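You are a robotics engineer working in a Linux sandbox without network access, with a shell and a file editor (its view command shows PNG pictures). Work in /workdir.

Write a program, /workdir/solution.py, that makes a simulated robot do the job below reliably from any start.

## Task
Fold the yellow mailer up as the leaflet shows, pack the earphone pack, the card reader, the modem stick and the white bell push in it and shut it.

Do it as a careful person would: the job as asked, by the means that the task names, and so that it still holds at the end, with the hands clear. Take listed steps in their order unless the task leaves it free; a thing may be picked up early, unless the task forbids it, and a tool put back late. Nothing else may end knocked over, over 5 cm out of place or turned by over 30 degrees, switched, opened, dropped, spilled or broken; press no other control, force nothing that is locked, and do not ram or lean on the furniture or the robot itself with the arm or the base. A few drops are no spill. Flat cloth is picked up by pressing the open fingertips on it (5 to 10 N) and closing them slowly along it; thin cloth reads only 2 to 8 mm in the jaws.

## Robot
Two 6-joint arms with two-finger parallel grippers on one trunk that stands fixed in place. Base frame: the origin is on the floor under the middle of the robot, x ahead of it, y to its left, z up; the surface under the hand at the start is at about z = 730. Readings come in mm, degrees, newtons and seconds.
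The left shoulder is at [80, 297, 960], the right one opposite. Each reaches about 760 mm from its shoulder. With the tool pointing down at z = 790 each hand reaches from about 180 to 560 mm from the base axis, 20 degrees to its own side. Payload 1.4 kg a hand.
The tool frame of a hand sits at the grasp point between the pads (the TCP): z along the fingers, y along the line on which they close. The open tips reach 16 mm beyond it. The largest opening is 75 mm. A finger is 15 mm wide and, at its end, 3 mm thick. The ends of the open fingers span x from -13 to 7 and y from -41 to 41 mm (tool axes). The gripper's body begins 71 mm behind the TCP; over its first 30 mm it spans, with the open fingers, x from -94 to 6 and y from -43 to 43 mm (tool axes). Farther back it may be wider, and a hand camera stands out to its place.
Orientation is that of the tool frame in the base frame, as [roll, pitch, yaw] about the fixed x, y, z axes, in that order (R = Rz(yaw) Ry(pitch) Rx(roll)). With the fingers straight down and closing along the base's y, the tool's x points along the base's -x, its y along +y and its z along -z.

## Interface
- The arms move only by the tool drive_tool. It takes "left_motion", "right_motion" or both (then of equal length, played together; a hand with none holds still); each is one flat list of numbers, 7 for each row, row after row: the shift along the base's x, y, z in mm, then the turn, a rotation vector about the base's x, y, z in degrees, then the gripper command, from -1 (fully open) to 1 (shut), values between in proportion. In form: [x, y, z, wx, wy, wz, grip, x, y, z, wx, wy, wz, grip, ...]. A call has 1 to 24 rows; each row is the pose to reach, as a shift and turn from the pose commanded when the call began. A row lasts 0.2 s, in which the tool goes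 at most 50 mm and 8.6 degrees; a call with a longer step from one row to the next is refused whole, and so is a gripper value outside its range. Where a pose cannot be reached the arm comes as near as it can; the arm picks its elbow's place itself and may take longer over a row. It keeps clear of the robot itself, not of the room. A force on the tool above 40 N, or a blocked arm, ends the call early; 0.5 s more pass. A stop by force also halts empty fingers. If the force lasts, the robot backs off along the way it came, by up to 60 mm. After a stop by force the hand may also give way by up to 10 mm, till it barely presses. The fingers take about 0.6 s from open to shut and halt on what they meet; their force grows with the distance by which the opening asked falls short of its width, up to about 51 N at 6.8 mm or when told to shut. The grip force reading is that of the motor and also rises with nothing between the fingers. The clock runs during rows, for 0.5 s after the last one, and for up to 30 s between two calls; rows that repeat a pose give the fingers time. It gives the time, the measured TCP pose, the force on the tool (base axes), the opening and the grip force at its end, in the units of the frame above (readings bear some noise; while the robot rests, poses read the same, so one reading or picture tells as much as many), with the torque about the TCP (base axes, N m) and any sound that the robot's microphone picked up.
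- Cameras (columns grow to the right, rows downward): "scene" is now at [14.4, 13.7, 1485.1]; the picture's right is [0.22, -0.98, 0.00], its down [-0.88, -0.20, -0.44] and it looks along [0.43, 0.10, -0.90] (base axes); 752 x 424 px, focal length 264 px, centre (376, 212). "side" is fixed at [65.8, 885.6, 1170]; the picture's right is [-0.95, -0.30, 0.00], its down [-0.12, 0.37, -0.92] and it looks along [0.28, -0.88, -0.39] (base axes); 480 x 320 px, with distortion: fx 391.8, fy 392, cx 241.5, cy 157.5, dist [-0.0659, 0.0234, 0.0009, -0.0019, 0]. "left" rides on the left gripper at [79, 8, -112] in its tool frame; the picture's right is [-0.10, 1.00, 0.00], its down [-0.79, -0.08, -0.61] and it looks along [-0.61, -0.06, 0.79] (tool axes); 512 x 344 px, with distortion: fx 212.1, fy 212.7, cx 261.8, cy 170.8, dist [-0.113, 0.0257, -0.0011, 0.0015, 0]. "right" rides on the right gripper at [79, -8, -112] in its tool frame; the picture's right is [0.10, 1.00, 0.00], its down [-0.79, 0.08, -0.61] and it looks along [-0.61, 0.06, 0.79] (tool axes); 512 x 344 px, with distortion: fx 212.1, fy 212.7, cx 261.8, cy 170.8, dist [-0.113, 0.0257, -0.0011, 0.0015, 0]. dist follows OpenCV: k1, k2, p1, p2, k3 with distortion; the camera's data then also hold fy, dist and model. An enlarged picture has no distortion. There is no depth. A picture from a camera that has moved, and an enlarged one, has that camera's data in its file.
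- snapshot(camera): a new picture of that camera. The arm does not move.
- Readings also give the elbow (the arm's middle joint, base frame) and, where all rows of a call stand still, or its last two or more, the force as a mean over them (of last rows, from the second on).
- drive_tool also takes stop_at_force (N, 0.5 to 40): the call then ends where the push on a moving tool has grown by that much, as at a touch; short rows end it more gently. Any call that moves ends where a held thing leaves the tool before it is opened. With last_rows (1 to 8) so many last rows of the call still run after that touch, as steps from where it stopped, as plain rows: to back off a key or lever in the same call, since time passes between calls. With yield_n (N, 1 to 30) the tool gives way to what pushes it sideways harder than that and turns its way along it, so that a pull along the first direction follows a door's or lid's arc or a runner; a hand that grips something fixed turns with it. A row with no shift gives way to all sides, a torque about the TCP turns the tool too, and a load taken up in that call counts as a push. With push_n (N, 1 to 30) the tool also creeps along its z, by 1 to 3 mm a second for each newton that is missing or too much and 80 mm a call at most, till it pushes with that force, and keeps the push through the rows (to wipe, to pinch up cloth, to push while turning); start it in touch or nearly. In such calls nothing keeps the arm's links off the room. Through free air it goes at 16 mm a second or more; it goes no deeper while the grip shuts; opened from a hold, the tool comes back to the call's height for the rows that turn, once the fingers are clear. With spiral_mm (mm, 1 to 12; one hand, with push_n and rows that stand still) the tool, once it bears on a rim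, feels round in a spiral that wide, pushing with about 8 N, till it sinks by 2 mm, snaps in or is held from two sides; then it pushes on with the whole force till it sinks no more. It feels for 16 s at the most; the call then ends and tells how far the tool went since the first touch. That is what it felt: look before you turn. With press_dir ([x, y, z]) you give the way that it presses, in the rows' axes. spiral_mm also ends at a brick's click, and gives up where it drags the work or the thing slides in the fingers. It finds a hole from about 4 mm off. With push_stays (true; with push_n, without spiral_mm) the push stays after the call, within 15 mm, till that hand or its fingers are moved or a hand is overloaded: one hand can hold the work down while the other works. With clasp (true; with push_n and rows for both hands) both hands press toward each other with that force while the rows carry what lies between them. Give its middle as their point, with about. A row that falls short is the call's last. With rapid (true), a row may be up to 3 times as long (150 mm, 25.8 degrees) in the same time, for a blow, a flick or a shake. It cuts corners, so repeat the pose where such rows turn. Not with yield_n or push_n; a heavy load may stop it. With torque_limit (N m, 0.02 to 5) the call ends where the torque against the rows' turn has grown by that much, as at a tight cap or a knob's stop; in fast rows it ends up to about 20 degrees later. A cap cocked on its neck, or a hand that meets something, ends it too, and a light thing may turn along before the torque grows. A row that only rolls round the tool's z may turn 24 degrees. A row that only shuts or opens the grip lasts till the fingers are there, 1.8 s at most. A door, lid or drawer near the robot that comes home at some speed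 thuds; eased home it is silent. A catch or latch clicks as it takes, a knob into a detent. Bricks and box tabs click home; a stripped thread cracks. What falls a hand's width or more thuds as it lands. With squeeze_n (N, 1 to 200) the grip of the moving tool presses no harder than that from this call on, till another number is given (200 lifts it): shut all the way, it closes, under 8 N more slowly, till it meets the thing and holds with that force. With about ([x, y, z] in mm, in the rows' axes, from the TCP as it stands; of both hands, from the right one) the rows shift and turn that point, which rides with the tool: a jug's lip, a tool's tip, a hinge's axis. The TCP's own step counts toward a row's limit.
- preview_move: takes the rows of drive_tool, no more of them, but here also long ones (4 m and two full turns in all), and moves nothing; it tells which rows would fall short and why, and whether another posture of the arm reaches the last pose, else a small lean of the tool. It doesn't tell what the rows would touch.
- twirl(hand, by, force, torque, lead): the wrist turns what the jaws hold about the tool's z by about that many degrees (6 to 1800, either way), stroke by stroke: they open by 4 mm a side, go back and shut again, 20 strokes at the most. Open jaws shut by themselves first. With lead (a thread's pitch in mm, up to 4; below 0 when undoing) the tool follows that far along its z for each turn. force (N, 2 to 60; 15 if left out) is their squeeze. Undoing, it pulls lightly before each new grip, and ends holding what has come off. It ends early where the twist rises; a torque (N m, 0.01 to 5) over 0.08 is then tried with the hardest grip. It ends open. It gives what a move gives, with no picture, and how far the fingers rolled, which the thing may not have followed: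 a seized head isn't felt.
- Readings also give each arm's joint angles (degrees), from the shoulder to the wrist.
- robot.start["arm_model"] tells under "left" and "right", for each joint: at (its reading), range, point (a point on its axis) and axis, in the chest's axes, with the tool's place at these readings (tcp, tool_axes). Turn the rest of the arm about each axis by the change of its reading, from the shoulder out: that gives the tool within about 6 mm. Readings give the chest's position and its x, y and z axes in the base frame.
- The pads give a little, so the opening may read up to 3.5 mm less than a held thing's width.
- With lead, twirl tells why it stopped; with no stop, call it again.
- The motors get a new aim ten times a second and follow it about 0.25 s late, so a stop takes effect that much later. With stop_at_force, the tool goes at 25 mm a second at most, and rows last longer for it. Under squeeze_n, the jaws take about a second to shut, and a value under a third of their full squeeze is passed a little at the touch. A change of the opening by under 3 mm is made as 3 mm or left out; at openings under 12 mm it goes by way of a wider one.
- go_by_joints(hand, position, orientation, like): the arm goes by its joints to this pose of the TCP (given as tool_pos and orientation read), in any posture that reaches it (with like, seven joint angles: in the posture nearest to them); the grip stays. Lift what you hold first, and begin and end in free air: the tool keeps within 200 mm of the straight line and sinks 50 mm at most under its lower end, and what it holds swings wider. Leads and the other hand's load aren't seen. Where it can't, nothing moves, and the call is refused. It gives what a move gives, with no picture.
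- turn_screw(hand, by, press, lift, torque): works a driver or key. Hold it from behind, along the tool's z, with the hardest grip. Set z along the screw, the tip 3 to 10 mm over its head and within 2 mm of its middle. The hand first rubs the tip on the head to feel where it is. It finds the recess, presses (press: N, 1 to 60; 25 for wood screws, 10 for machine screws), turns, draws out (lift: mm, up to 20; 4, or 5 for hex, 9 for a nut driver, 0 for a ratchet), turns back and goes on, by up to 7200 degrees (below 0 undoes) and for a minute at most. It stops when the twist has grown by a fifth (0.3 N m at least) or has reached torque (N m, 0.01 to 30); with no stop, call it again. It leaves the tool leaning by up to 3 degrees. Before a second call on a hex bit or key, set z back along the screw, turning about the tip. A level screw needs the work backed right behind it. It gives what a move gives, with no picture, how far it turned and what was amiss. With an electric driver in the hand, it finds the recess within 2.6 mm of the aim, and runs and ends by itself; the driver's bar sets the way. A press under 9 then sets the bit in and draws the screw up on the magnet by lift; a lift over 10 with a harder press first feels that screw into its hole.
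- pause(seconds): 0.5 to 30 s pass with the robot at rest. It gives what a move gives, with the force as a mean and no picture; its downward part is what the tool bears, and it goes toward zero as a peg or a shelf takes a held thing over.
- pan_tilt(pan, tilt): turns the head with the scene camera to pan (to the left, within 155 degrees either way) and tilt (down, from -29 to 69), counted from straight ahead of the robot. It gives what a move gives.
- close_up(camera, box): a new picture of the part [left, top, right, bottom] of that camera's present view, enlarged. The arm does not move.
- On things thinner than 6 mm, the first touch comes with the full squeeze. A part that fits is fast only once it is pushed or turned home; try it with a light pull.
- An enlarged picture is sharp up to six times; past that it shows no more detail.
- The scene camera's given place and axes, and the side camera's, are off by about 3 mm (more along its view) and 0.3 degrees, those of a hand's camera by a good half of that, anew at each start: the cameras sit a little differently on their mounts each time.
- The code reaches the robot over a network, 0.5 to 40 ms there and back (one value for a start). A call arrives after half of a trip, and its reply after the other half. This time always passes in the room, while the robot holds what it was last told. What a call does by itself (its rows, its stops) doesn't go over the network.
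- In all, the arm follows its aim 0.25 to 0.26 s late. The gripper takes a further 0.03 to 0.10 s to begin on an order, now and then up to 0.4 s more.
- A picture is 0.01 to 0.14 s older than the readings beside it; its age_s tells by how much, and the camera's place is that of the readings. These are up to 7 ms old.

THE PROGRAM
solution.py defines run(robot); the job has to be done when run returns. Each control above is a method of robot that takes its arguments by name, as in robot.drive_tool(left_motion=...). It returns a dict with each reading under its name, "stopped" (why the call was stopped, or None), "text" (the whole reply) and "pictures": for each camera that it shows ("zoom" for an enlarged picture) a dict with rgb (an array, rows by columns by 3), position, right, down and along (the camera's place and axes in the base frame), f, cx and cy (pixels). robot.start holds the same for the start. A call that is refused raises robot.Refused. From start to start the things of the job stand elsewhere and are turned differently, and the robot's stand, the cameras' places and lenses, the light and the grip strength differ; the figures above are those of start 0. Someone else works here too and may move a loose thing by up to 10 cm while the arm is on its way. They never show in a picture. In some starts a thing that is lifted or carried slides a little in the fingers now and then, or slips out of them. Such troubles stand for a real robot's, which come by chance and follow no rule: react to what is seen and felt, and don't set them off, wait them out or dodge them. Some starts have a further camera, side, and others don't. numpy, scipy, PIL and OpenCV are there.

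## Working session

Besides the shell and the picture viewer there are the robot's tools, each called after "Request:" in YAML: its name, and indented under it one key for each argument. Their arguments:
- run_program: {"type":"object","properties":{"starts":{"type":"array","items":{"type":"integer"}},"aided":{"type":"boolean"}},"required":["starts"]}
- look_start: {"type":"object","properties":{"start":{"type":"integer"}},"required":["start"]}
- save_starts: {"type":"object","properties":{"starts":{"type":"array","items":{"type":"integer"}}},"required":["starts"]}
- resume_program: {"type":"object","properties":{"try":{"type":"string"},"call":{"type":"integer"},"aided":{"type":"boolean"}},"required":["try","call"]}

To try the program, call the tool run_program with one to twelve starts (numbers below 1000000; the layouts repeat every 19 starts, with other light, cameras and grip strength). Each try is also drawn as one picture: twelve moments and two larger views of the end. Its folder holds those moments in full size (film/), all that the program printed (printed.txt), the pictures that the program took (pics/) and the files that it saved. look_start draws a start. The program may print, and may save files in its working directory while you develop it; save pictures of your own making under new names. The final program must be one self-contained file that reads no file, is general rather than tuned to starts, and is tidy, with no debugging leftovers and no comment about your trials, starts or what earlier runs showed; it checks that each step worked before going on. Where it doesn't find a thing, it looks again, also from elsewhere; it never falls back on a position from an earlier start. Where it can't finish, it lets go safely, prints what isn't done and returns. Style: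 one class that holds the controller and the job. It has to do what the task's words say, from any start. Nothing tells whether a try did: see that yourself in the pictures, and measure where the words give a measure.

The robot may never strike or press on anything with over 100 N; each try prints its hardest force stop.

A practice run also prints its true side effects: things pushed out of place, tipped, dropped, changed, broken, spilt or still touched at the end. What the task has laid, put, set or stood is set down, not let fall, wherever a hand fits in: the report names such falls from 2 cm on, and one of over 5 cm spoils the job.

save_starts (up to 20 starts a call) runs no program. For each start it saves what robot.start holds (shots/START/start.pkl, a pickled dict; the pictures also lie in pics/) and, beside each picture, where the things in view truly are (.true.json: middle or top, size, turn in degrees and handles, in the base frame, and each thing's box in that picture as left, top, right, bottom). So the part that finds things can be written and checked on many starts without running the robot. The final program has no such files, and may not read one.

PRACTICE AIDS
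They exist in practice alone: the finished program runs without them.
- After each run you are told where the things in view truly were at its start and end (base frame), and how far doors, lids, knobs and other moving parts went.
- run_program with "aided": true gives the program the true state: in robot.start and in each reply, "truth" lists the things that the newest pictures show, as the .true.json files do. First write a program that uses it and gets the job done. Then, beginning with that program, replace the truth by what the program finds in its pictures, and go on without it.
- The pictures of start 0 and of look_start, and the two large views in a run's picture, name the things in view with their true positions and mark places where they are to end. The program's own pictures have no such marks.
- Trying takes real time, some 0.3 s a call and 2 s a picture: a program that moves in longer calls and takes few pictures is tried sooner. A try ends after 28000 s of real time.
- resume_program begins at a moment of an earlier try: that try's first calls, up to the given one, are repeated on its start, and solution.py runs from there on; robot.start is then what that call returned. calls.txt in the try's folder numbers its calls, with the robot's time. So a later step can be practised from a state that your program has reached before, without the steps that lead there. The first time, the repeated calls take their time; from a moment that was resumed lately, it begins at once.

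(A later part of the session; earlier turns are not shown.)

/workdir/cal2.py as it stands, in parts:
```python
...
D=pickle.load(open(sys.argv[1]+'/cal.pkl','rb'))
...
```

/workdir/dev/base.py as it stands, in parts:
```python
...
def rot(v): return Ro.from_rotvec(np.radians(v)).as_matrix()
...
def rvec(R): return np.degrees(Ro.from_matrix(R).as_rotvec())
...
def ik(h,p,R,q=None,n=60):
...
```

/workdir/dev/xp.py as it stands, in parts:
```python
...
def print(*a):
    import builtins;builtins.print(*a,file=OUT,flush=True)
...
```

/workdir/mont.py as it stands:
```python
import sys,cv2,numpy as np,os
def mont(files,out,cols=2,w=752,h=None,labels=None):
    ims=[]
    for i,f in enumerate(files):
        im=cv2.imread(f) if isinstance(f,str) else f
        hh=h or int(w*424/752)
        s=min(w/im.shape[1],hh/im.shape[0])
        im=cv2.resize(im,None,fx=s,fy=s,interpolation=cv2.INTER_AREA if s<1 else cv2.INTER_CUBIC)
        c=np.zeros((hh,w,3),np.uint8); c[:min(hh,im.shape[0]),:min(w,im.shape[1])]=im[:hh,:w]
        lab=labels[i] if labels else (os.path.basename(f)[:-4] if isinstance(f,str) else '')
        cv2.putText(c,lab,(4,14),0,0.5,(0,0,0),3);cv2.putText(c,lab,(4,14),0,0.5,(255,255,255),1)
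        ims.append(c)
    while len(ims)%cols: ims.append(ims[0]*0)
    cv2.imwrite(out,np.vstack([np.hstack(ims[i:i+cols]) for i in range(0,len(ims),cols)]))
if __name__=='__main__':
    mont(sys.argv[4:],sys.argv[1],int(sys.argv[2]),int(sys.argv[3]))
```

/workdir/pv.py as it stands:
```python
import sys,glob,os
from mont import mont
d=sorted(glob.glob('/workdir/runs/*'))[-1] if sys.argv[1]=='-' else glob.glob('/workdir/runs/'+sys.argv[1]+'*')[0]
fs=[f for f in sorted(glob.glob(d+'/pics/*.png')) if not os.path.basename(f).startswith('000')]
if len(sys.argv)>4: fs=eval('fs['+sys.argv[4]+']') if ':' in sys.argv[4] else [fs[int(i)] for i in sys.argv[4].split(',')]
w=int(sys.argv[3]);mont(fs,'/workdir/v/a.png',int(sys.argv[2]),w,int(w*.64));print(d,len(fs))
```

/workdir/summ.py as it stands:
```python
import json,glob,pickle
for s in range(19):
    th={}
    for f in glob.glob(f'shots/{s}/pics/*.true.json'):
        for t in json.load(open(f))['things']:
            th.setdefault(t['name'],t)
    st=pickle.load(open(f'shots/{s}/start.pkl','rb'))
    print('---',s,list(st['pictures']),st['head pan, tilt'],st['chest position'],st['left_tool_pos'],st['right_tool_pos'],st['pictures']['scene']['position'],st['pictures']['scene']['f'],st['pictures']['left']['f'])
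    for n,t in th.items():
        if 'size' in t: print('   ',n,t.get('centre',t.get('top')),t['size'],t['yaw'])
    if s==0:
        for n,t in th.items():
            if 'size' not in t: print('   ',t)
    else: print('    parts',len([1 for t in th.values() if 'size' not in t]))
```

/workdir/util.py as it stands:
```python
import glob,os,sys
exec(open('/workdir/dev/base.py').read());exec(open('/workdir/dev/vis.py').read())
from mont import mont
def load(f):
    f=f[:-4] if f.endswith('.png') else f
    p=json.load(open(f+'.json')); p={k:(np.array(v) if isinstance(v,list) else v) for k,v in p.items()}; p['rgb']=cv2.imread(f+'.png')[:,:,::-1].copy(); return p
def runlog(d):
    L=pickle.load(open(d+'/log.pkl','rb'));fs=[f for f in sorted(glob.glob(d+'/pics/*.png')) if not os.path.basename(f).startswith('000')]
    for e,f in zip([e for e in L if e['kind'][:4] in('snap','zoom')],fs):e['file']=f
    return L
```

View /workdir/start0/pics/000_scene.png

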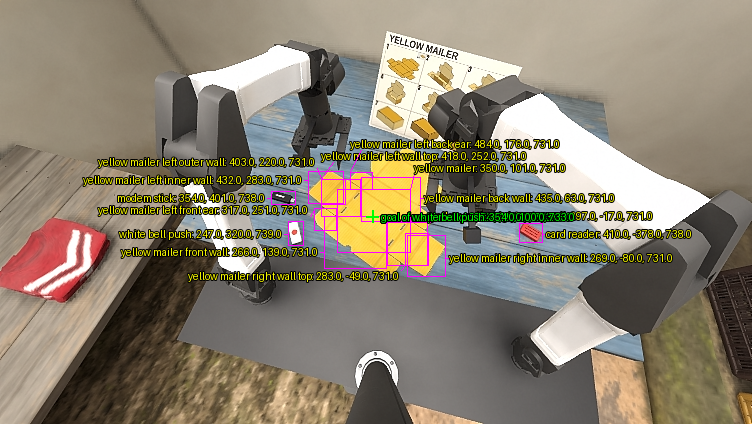

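```bash
cd /workdir; python3 summ.py; ls runs v; cat dev/e1.py dev/e2.py; ls runs/010*/ runs/010*/film
```

```text
--- 0 ['scene', 'right', 'left', 'side'] [12.8, 64.0] [0.1, -0.2, 959.9] [379.3, 235.6, 941.4] [262.7, -77.3, 1002.7] [  14.4   13.7 1485.1] 263.7 212.1
    yellow mailer [350.0, 101.0, 731.0] [196.0, 123.0, 3.0] -114.0
    earphone pack [523.0, -226.0, 738.0] [60.0, 40.0, 17.0] -79.0
    yellow mailer inside [354.0, 100.0, 733.0] [152.0, 96.0] -114.0
    card reader [410.0, -378.0, 738.0] [58.0, 36.0, 16.0] -115.0
    modem stick [354.0, 401.0, 738.0] [78.0, 28.0, 16.0] -94.0
    white bell push [247.0, 320.0, 739.0] [70.0, 30.0, 18.0] 32.0
    {'name': 'yellow mailer left outer wall', 'centre': [403.0, 220.0, 731.0], 'moves': 'turns', 'axis': [0.91, -0.41, 0.0], 'pivot': [391.0, 191.0, 731.0], 'now': 0.0, 'shut_open': [90.0, 0.0], 'box': [154, 199, 215, 232]}
    {'name': 'yellow mailer left wall top', 'centre': [418.0, 252.0, 731.0], 'moves': 'turns', 'axis': [0.91, -0.41, 0.0], 'pivot': [416.0, 249.0, 731.0], 'now': 0.0, 'shut_open': [90.0, 0.0], 'box': [153, 210, 191, 231]}
    {'name': 'yellow mailer left front ear', 'centre': [317.0, 251.0, 731.0], 'handles': [[329.0, 269.0, 731.0]], 'moves': 'turns', 'axis': [0.91, -0.41, 0.0], 'pivot': [304.0, 226.0, 731.0], 'now': -0.0, 'shut_open': [90.0, 0.0], 'box': [198, 217, 236, 237]}
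    {'name': 'yellow mailer left inner wall', 'centre': [432.0, 283.0, 731.0], 'handles': [[441.0, 305.0, 731.0]], 'moves': 'turns', 'axis': [0.91, -0.41, 0.0], 'pivot': [419.0, 255.0, 731.0], 'now': 0.0, 'shut_open': [90.0, 0.0], 'box': [130, 211, 189, 245]}
    {'name': 'yellow mailer left back ear', 'centre': [484.0, 176.0, 731.0], 'handles': [[489.0, 198.0, 731.0]], 'moves': 'turns', 'axis': [0.91, -0.41, 0.0], 'pivot': [475.0, 150.0, 731.0], 'now': 0.0, 'shut_open': [90.0, 0.0], 'box': [146, 190, 177, 208]}
    {'name': 'yellow mailer front wall', 'centre': [266.0, 139.0, 731.0], 'moves': 'turns', 'axis': [0.41, 0.91, 0.0], 'pivot': [294.0, 127.0, 731.0], 'now': 0.0, 'shut_open': [90.0, 0.0], 'box': [215, 187, 289, 228]}
    {'name': 'yellow mailer right inner wall', 'centre': [269.0, -80.0, 731.0], 'handles': [[260.0, -102.0, 731.0]], 'moves': 'turns', 'axis': [-0.91, 0.41, 0.0], 'pivot': [282.0, -52.0, 731.0], 'now': 0.0, 'shut_open': [90.0, 0.0], 'box': [252, 158, 299, 178]}
    {'name': 'yellow mailer right wall top', 'centre': [283.0, -49.0, 731.0], 'moves': 'turns', 'axis': [-0.91, 0.41, 0.0], 'pivot': [285.0, -46.0, 731.0], 'now': 0.0, 'shut_open': [90.0, 0.0], 'box': [251, 165, 286, 178]}
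    {'name': 'yellow mailer back wall', 'centre': [435.0, 63.0, 731.0], 'moves': 'turns', 'axis': [-0.41, -0.91, 0.0], 'pivot': [407.0, 76.0, 731.0], 'now': -0.0, 'shut_open': [90.0, 0.0], 'box': [162, 167, 232, 199]}
    {'name': 'yellow mailer right outer wall', 'centre': [297.0, -17.0, 731.0], 'moves': 'turns', 'axis': [-0.91, 0.41, 0.0], 'pivot': [310.0, 12.0, 731.0], 'now': 0.0, 'shut_open': [90.0, 0.0], 'box': [234, 165, 286, 187]}
--- 1 ['scene', 'right', 'left', 'side'] [-18.9, 63.5] [0.1, 0.1, 960.0] [365.2, 465.5, 940.6] [340.3, -198.7, 963.6] [  13.1  -20.3 1485.6] 326.1 212.1
    yellow mailer [362.0, -62.0, 731.0] [196.0, 123.0, 3.0] -83.0
    earphone pack [345.0, -421.0, 738.0] [60.0, 40.0, 17.0] -170.0
    yellow mailer inside [366.0, -62.0, 733.0] [152.0, 96.0] -83.0
    card reader [473.0, -358.0, 738.0] [58.0, 36.0, 16.0] 61.0
    modem stick [595.0, 179.0, 738.0] [78.0, 28.0, 16.0] 110.0
    white bell push [476.0, 193.0, 739.0] [70.0, 30.0, 18.0] -128.0
    parts 10
--- 2 ['scene', 'right', 'left', 'side'] [-3.8, 60.3] [0.1, -0.1, 959.9] [296.4, 153.2, 972.8] [363.7, -143.1, 943.6] [  20.1   -4.3 1489.1] 351.0 212.1
    yellow mailer [393.0, -27.0, 731.0] [196.0, 123.0, 3.0] -77.0
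    earphone pack [358.0, -360.0, 738.0] [60.0, 40.0, 17.0] 102.0
    yellow mailer inside [397.0, -26.0, 733.0] [152.0, 96.0] -77.0
    card reader [565.0, -293.0, 738.0] [58.0, 36.0, 16.0] -111.0
    modem stick [506.0, 327.0, 738.0] [78.0, 28.0, 16.0] 56.0
    white bell push [399.0, 404.0, 739.0] [70.0, 30.0, 18.0] 138.0
    parts 10
--- 3 ['scene', 'right', 'left', 'side'] [6.6, 61.5] [-0.2, -0.1, 959.9] [289.7, 168.0, 989.5] [316.2, -105.6, 941.6] [  18.5    7.4 1487.8] 343.5 212.1
    yellow mailer [341.0, 69.0, 731.0] [196.0, 123.0, 3.0] -76.0
    earphone pack [355.0, -269.0, 738.0] [60.0, 40.0, 17.0] 170.0
    yellow mailer inside [345.0, 70.0, 733.0] [152.0, 96.0] -76.0
    card reader [558.0, -220.0, 738.0] [58.0, 36.0, 16.0] 94.0
    modem stick [464.0, 338.0, 738.0] [78.0, 28.0, 16.0] 138.0
    white bell push [566.0, 408.0, 739.0] [70.0, 30.0, 18.0] -34.0
    parts 10
--- 4 ['scene', 'right', 'left', 'side'] [-4.8, 63.5] [-0.1, -0.0, 959.9] [320.1, 88.9, 942.4] [312.4, -240.0, 1008.3] [  16.3   -5.2 1485.7] 301.9 212.1
    yellow mailer [409.0, -74.0, 731.0] [196.0, 123.0, 3.0] -95.0
    earphone pack [264.0, -315.0, 738.0] [60.0, 40.0, 17.0] -105.0
    yellow mailer inside [413.0, -74.0, 733.0] [152.0, 96.0] -95.0
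    card reader [438.0, -457.0, 738.0] [58.0, 36.0, 16.0] -132.0
    modem stick [370.0, 271.0, 738.0] [78.0, 28.0, 16.0] -105.0
    white bell push [521.0, 169.0, 739.0] [70.0, 30.0, 18.0] 97.0
    parts 10
--- 5 ['scene', 'right', 'left', 'side'] [-7.6, 63.6] [0.1, 0.0, 960.1] [269.7, 38.0, 942.7] [278.0, -279.3, 1005.9] [  15.9   -8.2 1485.6] 279.7 212.1
    yellow mailer [239.0, -113.0, 731.0] [196.0, 123.0, 3.0] -128.0
    earphone pack [518.0, -387.0, 738.0] [60.0, 40.0, 17.0] 145.0
    yellow mailer inside [242.0, -115.0, 733.0] [152.0, 96.0] -128.0
    card reader [185.0, -451.0, 738.0] [58.0, 36.0, 16.0] 27.0
    modem stick [391.0, 305.0, 738.0] [78.0, 28.0, 16.0] -120.0
    white bell push [287.0, 239.0, 739.0] [70.0, 30.0, 18.0] -66.0
    parts 10
--- 6 ['scene', 'right', 'left', 'side'] [1.9, 59.8] [0.2, -0.1, 960.1] [336.4, 517.5, 943.3] [352.1, -178.0, 941.5] [  20.9    2.2 1489.8] 282.8 212.1
    yellow mailer [389.0, -10.0, 731.0] [196.0, 123.0, 3.0] -91.0
    earphone pack [549.0, -370.0, 738.0] [60.0, 40.0, 17.0] 3.0
    yellow mailer inside [393.0, -11.0, 733.0] [152.0, 96.0] -91.0
    card reader [543.0, -234.0, 738.0] [58.0, 36.0, 16.0] -74.0
    modem stick [475.0, 277.0, 738.0] [78.0, 28.0, 16.0] 90.0
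    white bell push [624.0, 239.0, 739.0] [70.0, 30.0, 18.0] 139.0
    parts 10
--- 7 ['scene', 'right', 'left', 'side'] [3.9, 68.3] [-0.3, 0.0, 960.2] [323.0, 95.5, 941.9] [297.9, -149.7, 975.5] [  10.5    3.8 1480.7] 338.5 212.1
    yellow mailer [236.0, -48.0, 731.0] [196.0, 123.0, 3.0] -115.0
    earphone pack [321.0, -312.0, 738.0] [60.0, 40.0, 17.0] -74.0
    yellow mailer inside [240.0, -50.0, 733.0] [152.0, 96.0] -115.0
    card reader [200.0, -342.0, 738.0] [58.0, 36.0, 16.0] -95.0
    modem stick [410.0, 236.0, 738.0] [78.0, 28.0, 16.0] 118.0
    white bell push [465.0, 358.0, 739.0] [70.0, 30.0, 18.0] 92.0
    parts 10
--- 8 ['scene', 'right', 'left', 'side'] [-10.0, 67.2] [0.2, -0.1, 960.1] [302.3, 146.5, 979.8] [293.4, -157.1, 986.1] [  11.   -10.  1481.7] 286.3 212.1
    yellow mailer [277.0, 9.0, 731.0] [196.0, 123.0, 3.0] -113.0
    earphone pack [411.0, -306.0, 738.0] [60.0, 40.0, 17.0] -142.0
    yellow mailer inside [280.0, 8.0, 733.0] [152.0, 96.0] -113.0
    card reader [295.0, -327.0, 738.0] [58.0, 36.0, 16.0] -126.0
    modem stick [587.0, 292.0, 738.0] [78.0, 28.0, 16.0] 151.0
    white bell push [393.0, 301.0, 739.0] [70.0, 30.0, 18.0] 152.0
    parts 10
--- 9 ['scene', 'right', 'left', 'side'] [5.2, 68.8] [0.1, 0.0, 959.9] [344.1, 193.1, 941.5] [278.1, -447.2, 1011.0] [   9.7    5.  1480.1] 259.4 212.1
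    yellow mailer [321.0, 44.0, 731.0] [196.0, 123.0, 3.0] -105.0
    earphone pack [381.0, -282.0, 738.0] [60.0, 40.0, 17.0] -31.0
    yellow mailer inside [325.0, 43.0, 733.0] [152.0, 96.0] -105.0
    card reader [554.0, -252.0, 738.0] [58.0, 36.0, 16.0] 88.0
    modem stick [501.0, 260.0, 738.0] [78.0, 28.0, 16.0] -19.0
    white bell push [260.0, 365.0, 739.0] [70.0, 30.0, 18.0] 4.0
    parts 10
--- 10 ['scene', 'right', 'left', 'side'] [12.3, 63.7] [-0.0, -0.0, 960.1] [310.0, 127.3, 970.4] [308.8, -128.2, 974.9] [  14.9   13.3 1485.4] 327.9 212.1
    yellow mailer [386.0, -26.0, 731.0] [196.0, 123.0, 3.0] -85.0
    earphone pack [257.0, -233.0, 738.0] [60.0, 40.0, 17.0] 135.0
    yellow mailer inside [390.0, -26.0, 733.0] [152.0, 96.0] -85.0
    card reader [569.0, -214.0, 738.0] [58.0, 36.0, 16.0] -40.0
    modem stick [561.0, 332.0, 738.0] [78.0, 28.0, 16.0] 136.0
    white bell push [293.0, 274.0, 739.0] [70.0, 30.0, 18.0] 153.0
    parts 10
--- 11 ['scene', 'right', 'left', 'side'] [13.4, 60.6] [0.1, -0.2, 960.0] [243.1, 599.8, 943.8] [300.4, -391.1, 964.0] [  18.1   15.3 1488.8] 306.7 212.1
    yellow mailer [320.0, 154.0, 731.0] [196.0, 123.0, 3.0] -102.0
    earphone pack [459.0, -227.0, 738.0] [60.0, 40.0, 17.0] 88.0
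    yellow mailer inside [324.0, 153.0, 733.0] [152.0, 96.0] -102.0
    card reader [497.0, -76.0, 738.0] [58.0, 36.0, 16.0] -167.0
    modem stick [529.0, 350.0, 738.0] [78.0, 28.0, 16.0] 179.0
    white bell push [459.0, 457.0, 739.0] [70.0, 30.0, 18.0] -100.0
    parts 7
--- 12 ['scene', 'right', 'left', 'side'] [12.0, 66.3] [-0.1, -0.1, 960.0] [241.3, 492.8, 968.1] [322.5, -83.2, 941.3] [  11.8   12.3 1482.6] 262.6 212.1
    yellow mailer [413.0, 63.0, 731.0] [196.0, 123.0, 3.0] -72.0
    earphone pack [655.0, -254.0, 738.0] [60.0, 40.0, 17.0] -98.0
    yellow mailer inside [416.0, 64.0, 733.0] [152.0, 96.0] -72.0
    card reader [517.0, -279.0, 738.0] [58.0, 36.0, 16.0] -123.0
    modem stick [415.0, 426.0, 738.0] [78.0, 28.0, 16.0] -120.0
    white bell push [542.0, 350.0, 739.0] [70.0, 30.0, 18.0] 95.0
    parts 10
--- 13 ['scene', 'right', 'left', 'side'] [14.6, 53.3] [-0.1, -0.0, 959.9] [356.3, 174.3, 942.5] [254.7, -473.4, 962.4] [  25.4   18.6 1497.8] 331.2 212.1
    yellow mailer [453.0, -25.0, 731.0] [196.0, 123.0, 3.0] -63.0
    earphone pack [639.0, -379.0, 738.0] [60.0, 40.0, 17.0] -67.0
    yellow mailer inside [457.0, -23.0, 733.0] [152.0, 96.0] -63.0
    card reader [541.0, -305.0, 738.0] [58.0, 36.0, 16.0] 97.0
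    modem stick [498.0, 336.0, 738.0] [78.0, 28.0, 16.0] 15.0
    white bell push [698.0, 233.0, 739.0] [70.0, 30.0, 18.0] 11.0
    parts 10
--- 14 ['scene', 'right', 'left', 'side'] [-18.3, 50.7] [0.0, 0.0, 959.8] [378.2, 445.9, 941.2] [313.9, -276.8, 941.1] [  26.5  -23.9 1501.2] 276.6 212.1
    yellow mailer [384.0, -153.0, 731.0] [196.0, 123.0, 3.0] -124.0
    earphone pack [453.0, -464.0, 738.0] [60.0, 40.0, 17.0] -166.0
    yellow mailer inside [388.0, -155.0, 733.0] [152.0, 96.0] -124.0
    card reader [362.0, -412.0, 738.0] [58.0, 36.0, 16.0] -163.0
    modem stick [512.0, 214.0, 738.0] [78.0, 28.0, 16.0] 164.0
    white bell push [391.0, 333.0, 739.0] [70.0, 30.0, 18.0] -91.0
    parts 10
--- 15 ['scene', 'right', 'left', 'side'] [-23.4, 65.5] [0.1, -0.0, 960.1] [285.8, 430.5, 989.1] [290.4, -562.9, 942.5] [   9.2  -23.9 1483.5] 261.6 212.1
    yellow mailer [385.0, -77.0, 731.0] [196.0, 123.0, 3.0] -83.0
    earphone pack [651.0, -327.0, 738.0] [60.0, 40.0, 17.0] 88.0
    yellow mailer inside [389.0, -77.0, 733.0] [152.0, 96.0] -83.0
    card reader [579.0, -275.0, 738.0] [58.0, 36.0, 16.0] 69.0
    modem stick [676.0, 110.0, 738.0] [78.0, 28.0, 16.0] 34.0
    white bell push [494.0, 168.0, 739.0] [70.0, 30.0, 18.0] 43.0
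    parts 6
--- 16 ['scene', 'right', 'left', 'side'] [6.8, 68.8] [0.1, 0.0, 960.0] [299.5, 145.8, 975.2] [318.5, -96.7, 941.8] [   9.5    6.7 1480.2] 292.7 212.1
    yellow mailer [379.0, 17.0, 731.0] [196.0, 123.0, 3.0] -122.0
    earphone pack [562.0, -298.0, 738.0] [60.0, 40.0, 17.0] -24.0
    yellow mailer inside [382.0, 14.0, 733.0] [152.0, 96.0] -122.0
    card reader [449.0, -277.0, 738.0] [58.0, 36.0, 16.0] -104.0
    modem stick [435.0, 344.0, 738.0] [78.0, 28.0, 16.0] -156.0
    white bell push [458.0, 445.0, 739.0] [70.0, 30.0, 18.0] 154.0
    parts 10
--- 17 ['scene', 'right', 'left', 'side'] [-7.1, 63.5] [0.1, -0.1, 960.2] [306.2, 135.4, 962.6] [365.8, -143.0, 941.2] [  16.    -7.7 1485.6] 256.5 212.1
    yellow mailer [308.0, -35.0, 731.0] [196.0, 123.0, 3.0] -90.0
    earphone pack [434.0, -368.0, 738.0] [60.0, 40.0, 17.0] 27.0
    yellow mailer inside [312.0, -35.0, 733.0] [152.0, 96.0] -90.0
    card reader [516.0, -239.0, 738.0] [58.0, 36.0, 16.0] 56.0
    modem stick [305.0, 356.0, 738.0] [78.0, 28.0, 16.0] -66.0
    white bell push [408.0, 220.0, 739.0] [70.0, 30.0, 18.0] 103.0
    parts 10
--- 18 ['scene', 'right', 'left', 'side'] [0.5, 66.6] [0.1, 0.0, 959.9] [312.7, 112.8, 990.2] [291.1, -163.6, 1000.5] [1.2700e+01 5.0000e-01 1.4824e+03] 291.0 212.1
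    yellow mailer [261.0, -26.0, 731.0] [196.0, 123.0, 3.0] -103.0
    earphone pack [531.0, -455.0, 738.0] [60.0, 40.0, 17.0] -124.0
    yellow mailer inside [265.0, -26.0, 733.0] [152.0, 96.0] -103.0
    card reader [540.0, -300.0, 738.0] [58.0, 36.0, 16.0] 71.0
    modem stick [444.0, 311.0, 738.0] [78.0, 28.0, 16.0] 130.0
    white bell push [278.0, 375.0, 739.0] [70.0, 30.0, 18.0] -13.0
    parts 10
runs:
002_start1
003_start6
004_start6
005_start6
006_start6
007_start6
008_start6
009_start6
010_start6

v:
a.png
b.png
ortho.png
ortho_raw.png
sc0.png
sc12.png
sc18.png
sc6.png
def run(robot):
    b=Bot(robot)
    T={t['name']:t for t in robot.start['truth']}['yellow mailer']
    c=np.array(T['centre'])
    park={'left':(np.array([300,380,960.]),DOWN,1),'right':(np.array([300,-380,960.]),DOWN,1)}
    b.go(park['left'],park['right'])
    b.zoom_at('scene',c+[80,0,0],900)
    b.zoom_at('scene',c+[0,0,0],560)
    rng=np.random.default_rng(0)
    for h,sg in(('left',1),('right',-1)):
        k=0
        while k<22:
            R=rz(rng.uniform(-70,70)-30*sg)@ry(rng.uniform(-35,25))@rx(rng.uniform(-30,30))@DOWN
            p=c+[rng.uniform(-80,160),rng.uniform(-120,160)*sg,rng.uniform(50,170)]
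            q,e=ik(h,p,R)
            cam=p+R@[79,0,-112];al=R@[-.61,0,.79]
            d=R@[-.35,0,.93];hit=cam+d*(733-cam[2])/d[2]
            if e>0.1 or margin(q).min()<8 or np.linalg.norm((hit-c-[30,0,0])[:2])>110: continue
            k+=1
            b.go(**{h:(p,R,-1)});b.show(h)
            b.snap(h)
        b.go(**{h:park[h]})
    # gripper portraits
    for R,g in((DOWN,1),(rz(-90)@DOWN,1),(DOWN,-1),(rz(-90)@DOWN,-1)):
        p=np.array([330,250,900.])
        b.go(left=(p,R,g),hold=3);b.show('left')
        b.zoom_at('side',p+[0,0,70],420)
    b.save()
def run(robot):
    b=resumed(robot);L,R='left','right'
    def at(a,r=52,off=3,F=None,Y=98):return b.P(R,[0,-Y-r*cosd(a)-off*sind(a),1.5+r*sind(a)-off*cosd(a)],rx(float(np.interp(a,[30,90,130,170],[75,60,35,10])))@DOWN,0,F=F)
    for f,t in((8,0),(8,0),(8,0),(8,0),(28,0),(28,10),(8,30),(8,30)):
        b.go(right=[at(x) for x in np.linspace(50,140,7)]+[at(141,F=[0,f*.64,-f*.77])]);s=b.tru()
        if t:b.keep(robot.pause(seconds=t),'p')
        b.go(right=[at(x) for x in np.linspace(140,50,7)]);print(f,t,s,'->',b.tru())
    # push it back from the inside
    b.go(right=[b.P(R,[0,-160,150],rx(10)@DOWN,0),b.P(R,[0,-70,150],rx(0)@DOWN,0),b.P(R,[0,-70,110],rx(0)@DOWN,0)]);print(b.tru())
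    for y in(-115,-130,-145,-165):
        z=np.sqrt(115**2-(y+98)**2)
        b.go(right=b.P(R,[0,y,z],DOWN,0));s=b.tru();b.go(right=b.P(R,[0,-80,110],DOWN,0));print('back',s,'->',b.tru())
    b.save()
runs/010_start6/:
calls.txt
film
film.png
log.pkl
out.txt
pics
printed.txt
solution.py

runs/010_start6/film:
00_67s.png
01_78s.png
02_86s.png
03_98s.png
04_114s.png
05_143s.png
06_188s.png
07_208s.png
08_222s.png
09_249s.png
10_285s.png
11_334s.png
```

```bash
cd /workdir; cat > trk.py <<'E'
from util import *
for d in ['runs/002_start1','runs/003_start6']:
    if not os.path.exists(d+'/log.pkl'): continue
    L=pickle.load(open(d+'/log.pkl','rb'))
    for h in('left','right'):
        E=[];D=[];Q=[];prev=None;pc=None
        for e in L:
            if e['kind']!='go':continue
            q=np.delete(e['last'][h+'_joint angles'],2);qc,err=ik(h,e['cmd'][h][0],e['cmd'][h][1],q)
            if pc is not None and np.linalg.norm(pc[0]-e['cmd'][h][0])>1 and e['cmd'][h][0][2]>770:
                qb,_=ik(h,e['cmd'][h][0]+.1*(pc[0]-e['cmd'][h][0]),rot(.1*rvec(pc[1]@e['cmd'][h][1].T))@e['cmd'][h][1],qc)
                E.append(q-qc);D.append(qc-qb);Q.append(qc)
            pc=e['cmd'][h]
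        E=np.array(E);D=np.array(D)
        if len(E)<5: continue
        print(d,h,len(E))
        np.set_printoptions(precision=2)
        for j in range(6):
            A=np.c_[np.ones(len(E)),np.tanh(D[:,j]/.3)];c=np.linalg.lstsq(A,E[:,j],rcond=None)[0]
            print(j,c,'res',(E[:,j]-A@c).std().round(2),'raw',E[:,j].std().round(2))
        if h=='left':
            for j in (1,3):
                o=np.argsort(D[:,j]);print(np.c_[D[o,j],E[o,j]].T)
E
python3 trk.py; cat cal2.py
```

```text
runs/003_start6 left 24
0 [-0.03 -0.22] res 0.16 raw 0.25
1 [ 0.25 -0.74] res 0.46 raw 0.81
2 [-0.32 -0.43] res 0.99 raw 1.07
3 [ 0.23 -0.35] res 0.6 raw 0.69
4 [ 0.01 -0.44] res 0.14 raw 0.43
5 [-0.   -0.43] res 0.16 raw 0.45
[[-4.25 -2.16 -1.89 -0.94 -0.73 -0.56 -0.4   0.33  0.76  0.9   0.91  1.38  1.58  1.72  1.83  2.06  2.4   2.72  3.17  3.28  3.97  4.02  4.03  5.46]
 [ 0.87  0.91  1.59  0.87  0.62  0.96  0.92  0.13 -0.44  0.18 -0.94 -0.65 -0.66 -0.87 -0.11 -0.62 -0.67 -1.05  0.97 -0.45 -1.03 -0.26 -0.63 -1.13]]
[[-6.79 -4.83 -3.66 -3.44 -2.9  -2.18 -2.14 -2.1  -1.12 -0.22  0.43  1.45  2.39  2.53  3.59  3.62  3.63  3.64  3.81  4.97  5.23  5.24  7.56  8.9 ]
 [ 0.92  0.72  0.67  0.73  0.42  0.81  0.28  0.6   0.    0.53 -0.08 -0.52  0.89 -0.92 -0.85 -0.61 -0.49 -0.01 -0.26 -0.09  2.14 -0.38 -0.49 -0.05]]
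runs/003_start6 right 23
0 [ 0.   -0.34] res 0.13 raw 0.33
1 [-0.05 -0.87] res 0.35 raw 0.89
2 [ 0.18 -0.69] res 0.61 raw 0.92
3 [-0.13 -0.51] res 0.37 raw 0.62
4 [ 0.09 -0.46] res 0.14 raw 0.45
5 [ 0.04 -0.42] res 0.15 raw 0.45
from util import *
np.set_printoptions(precision=2)
D=pickle.load(open(sys.argv[1]+'/cal.pkl','rb'))
MASS=[0.2,1.4,1.0,0.45,0.4,0.7]
def gtorque(pts,axs,p,R):
    com=[pts[0],(pts[1]+pts[2])/2,(pts[2]+pts[3])/2,pts[4],pts[5],p+R@[-44,0,-90]]
    return np.array([sum(np.cross(com[k]-pts[j],[0,0,-9.81e-3*MASS[k]])@axs[j] for k in range(j,6)) for j in range(6)])
def design(h,q,qprev,terms):
    p,R,pts,axs=chain(h,q);k=np.pi/180
    J=np.vstack([np.cross(axs,p-pts).T*k,axs.T]);tau=gtorque(pts,axs,p,R);C=[];S=[]
    def add(M,s):C.append(M);S.extend([s]*M.shape[1])
    add(J,3)
    add(np.vstack([np.eye(3),np.zeros((3,3))]),1.0)
    if 't' in terms:add(np.vstack([R,np.zeros((3,3))]),2)
    if 'T' in terms:add(np.vstack([R,np.zeros((3,3))]),15)
    if 'r' in terms:add(np.vstack([np.zeros((3,3)),R]),2)
    if 'b' in terms:add(np.vstack([np.cross(np.eye(3),p-pts[0]).T*k,np.eye(3)]),.5)
    if 'g' in terms:add((J*tau)[:,1:5],.5)
    if 's' in terms:add(J*np.sign(q-qprev),.3)
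    if 'G' in terms:add((J*np.tanh(tau/.1))[:,3:5],.3)
    if 'q' in terms:add(J*(q-[35,40,80,40,90,0])*k,1)
    if 'e' in terms:add(J*np.sin(q*k),1);add(J*np.cos(q*k),1)
    if 'E' in terms:add(J*np.sin(2*q*k),.5);add(J*np.cos(2*q*k),.5)
    if 'l' in terms:add(np.vstack([np.array([(pts[i+1]-pts[i])/100 for i in(1,2)]).T,np.zeros((3,2))]),.5)
    return np.hstack(C),np.array(S)
for terms in sys.argv[2:]:
  for h in('left','right'):
    d=[x for x in D if x[0]==h];A=[];Y=[];W=[];qp=np.array([0,20,80,70,90,0.])
    for _,q,tcp,R,x,H,n,r,c in d:
        a,S=design(h,q,qp,terms);qp=q;A.append(a);Y.append(x);W.append(np.linalg.inv(np.linalg.inv(H)*.3+np.diag([.3,.3,.3,.05,.05,.05])**2))
    def fit(I):return np.linalg.solve(sum(A[i].T@W[i]@A[i] for i in I)+np.diag(S**-2.),sum(A[i].T@W[i]@Y[i] for i in I))
    th=fit(range(len(d)));loo=np.array([Y[i]-A[i]@fit([j for j in range(len(d)) if j!=i]) for i in range(len(d))])
    print(terms,h,'loo rms',np.sqrt((loo**2).mean(0)),'max',np.abs(loo).max(0)[:3]);
    if terms==sys.argv[-1]:print('   ',th)
    if terms==sys.argv[-1] and h=='right':
        qp=np.zeros(6)
        for i,x in enumerate(d):
            p,R,pts,axs=chain(h,x[1]);J=np.vstack([np.cross(axs,p-pts).T*np.pi/180,axs.T])
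            print(i,(Y[i]-A[i]@th),'q',x[1].round(),'dir',''.join('+' if v>0 else '-' for v in x[1]-qp),np.linalg.solve(J,Y[i]-A[i]@th).round(1));qp=x[1]
```

```bash
cd /workdir; ls runs/009_start6/pics runs/008_start6/pics | grep png | tr '\n' ' '; python3 pv.py 009 2 752 -4:
```

```text
080_scene.png 081_side.png 108_zoom.png 110_zoom.png 080_scene.png 081_side.png 110_zoom.png 112_zoom.png /workdir/runs/009_start6 4
```

View /workdir/v/a.png

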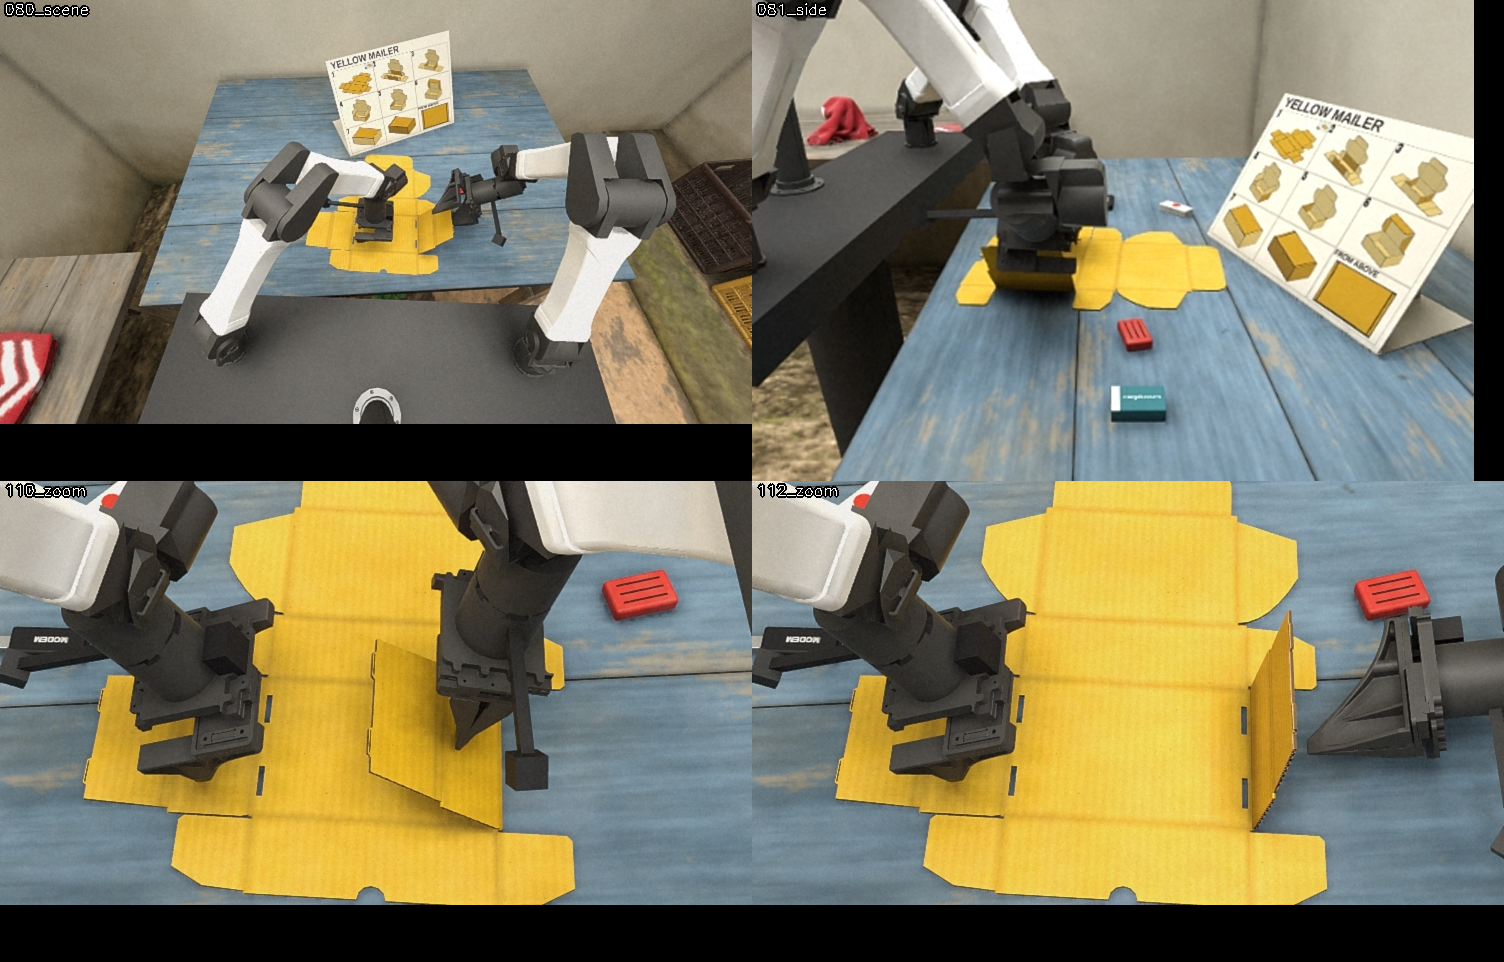

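```bash
cd /workdir; cat > plate.py <<'E'
from util import *
a=load('runs/009_start6/pics/080_scene');b=load('runs/009_start6/pics/081_side')
def ray(p,u,v):
    d=p['along']+p['right']*(u-p['cx'])/p['f']+p['down']*(v-p['cy'])/p['f'];return p['position'],d
o,d=ray(a,376,299);print(b['position'],b['rgb'].shape)
k=480/721.
for nm,(u,v) in dict(top=(0,298),top2=(165,183),bot=(0,392),bot2=(205,240)).items():
    o2,d2=ray(b,u*k,v*k)
    t=np.linalg.solve(np.c_[d[[0,2]],-d2[[0,2]]],(o2-o)[[0,2]]);print(nm,o+t[0]*d,(o2+d2*(155-o2[0])/d2[0]))
ims=[]
for s in range(0,19):
    p=pickle.load(open(f'shots/{s}/start.pkl','rb'))['pictures']['scene'];ims.append(cv2.resize(p['rgb'][:,:,::-1],(300,170),interpolation=cv2.INTER_AREA))
ims.append(ims[0]*0);cv2.imwrite('v/a.png',np.vstack([np.hstack(ims[i:i+5]) for i in range(0,20,5)]))
E
python3 plate.py
```

```text
[ 548.  -838.  1148.8] (320, 480, 3)
top [164.1   6.7 875.9] [ 155.  -381.3  869.5]
top2 [167.7   6.8 860.6] [155.   49.7 851. ]
bot [180.9   7.2 804.2] [ 155.  -418.3  779.9]
bot2 [199.5   7.9 724.4] [155.  205.1 670.2]
```

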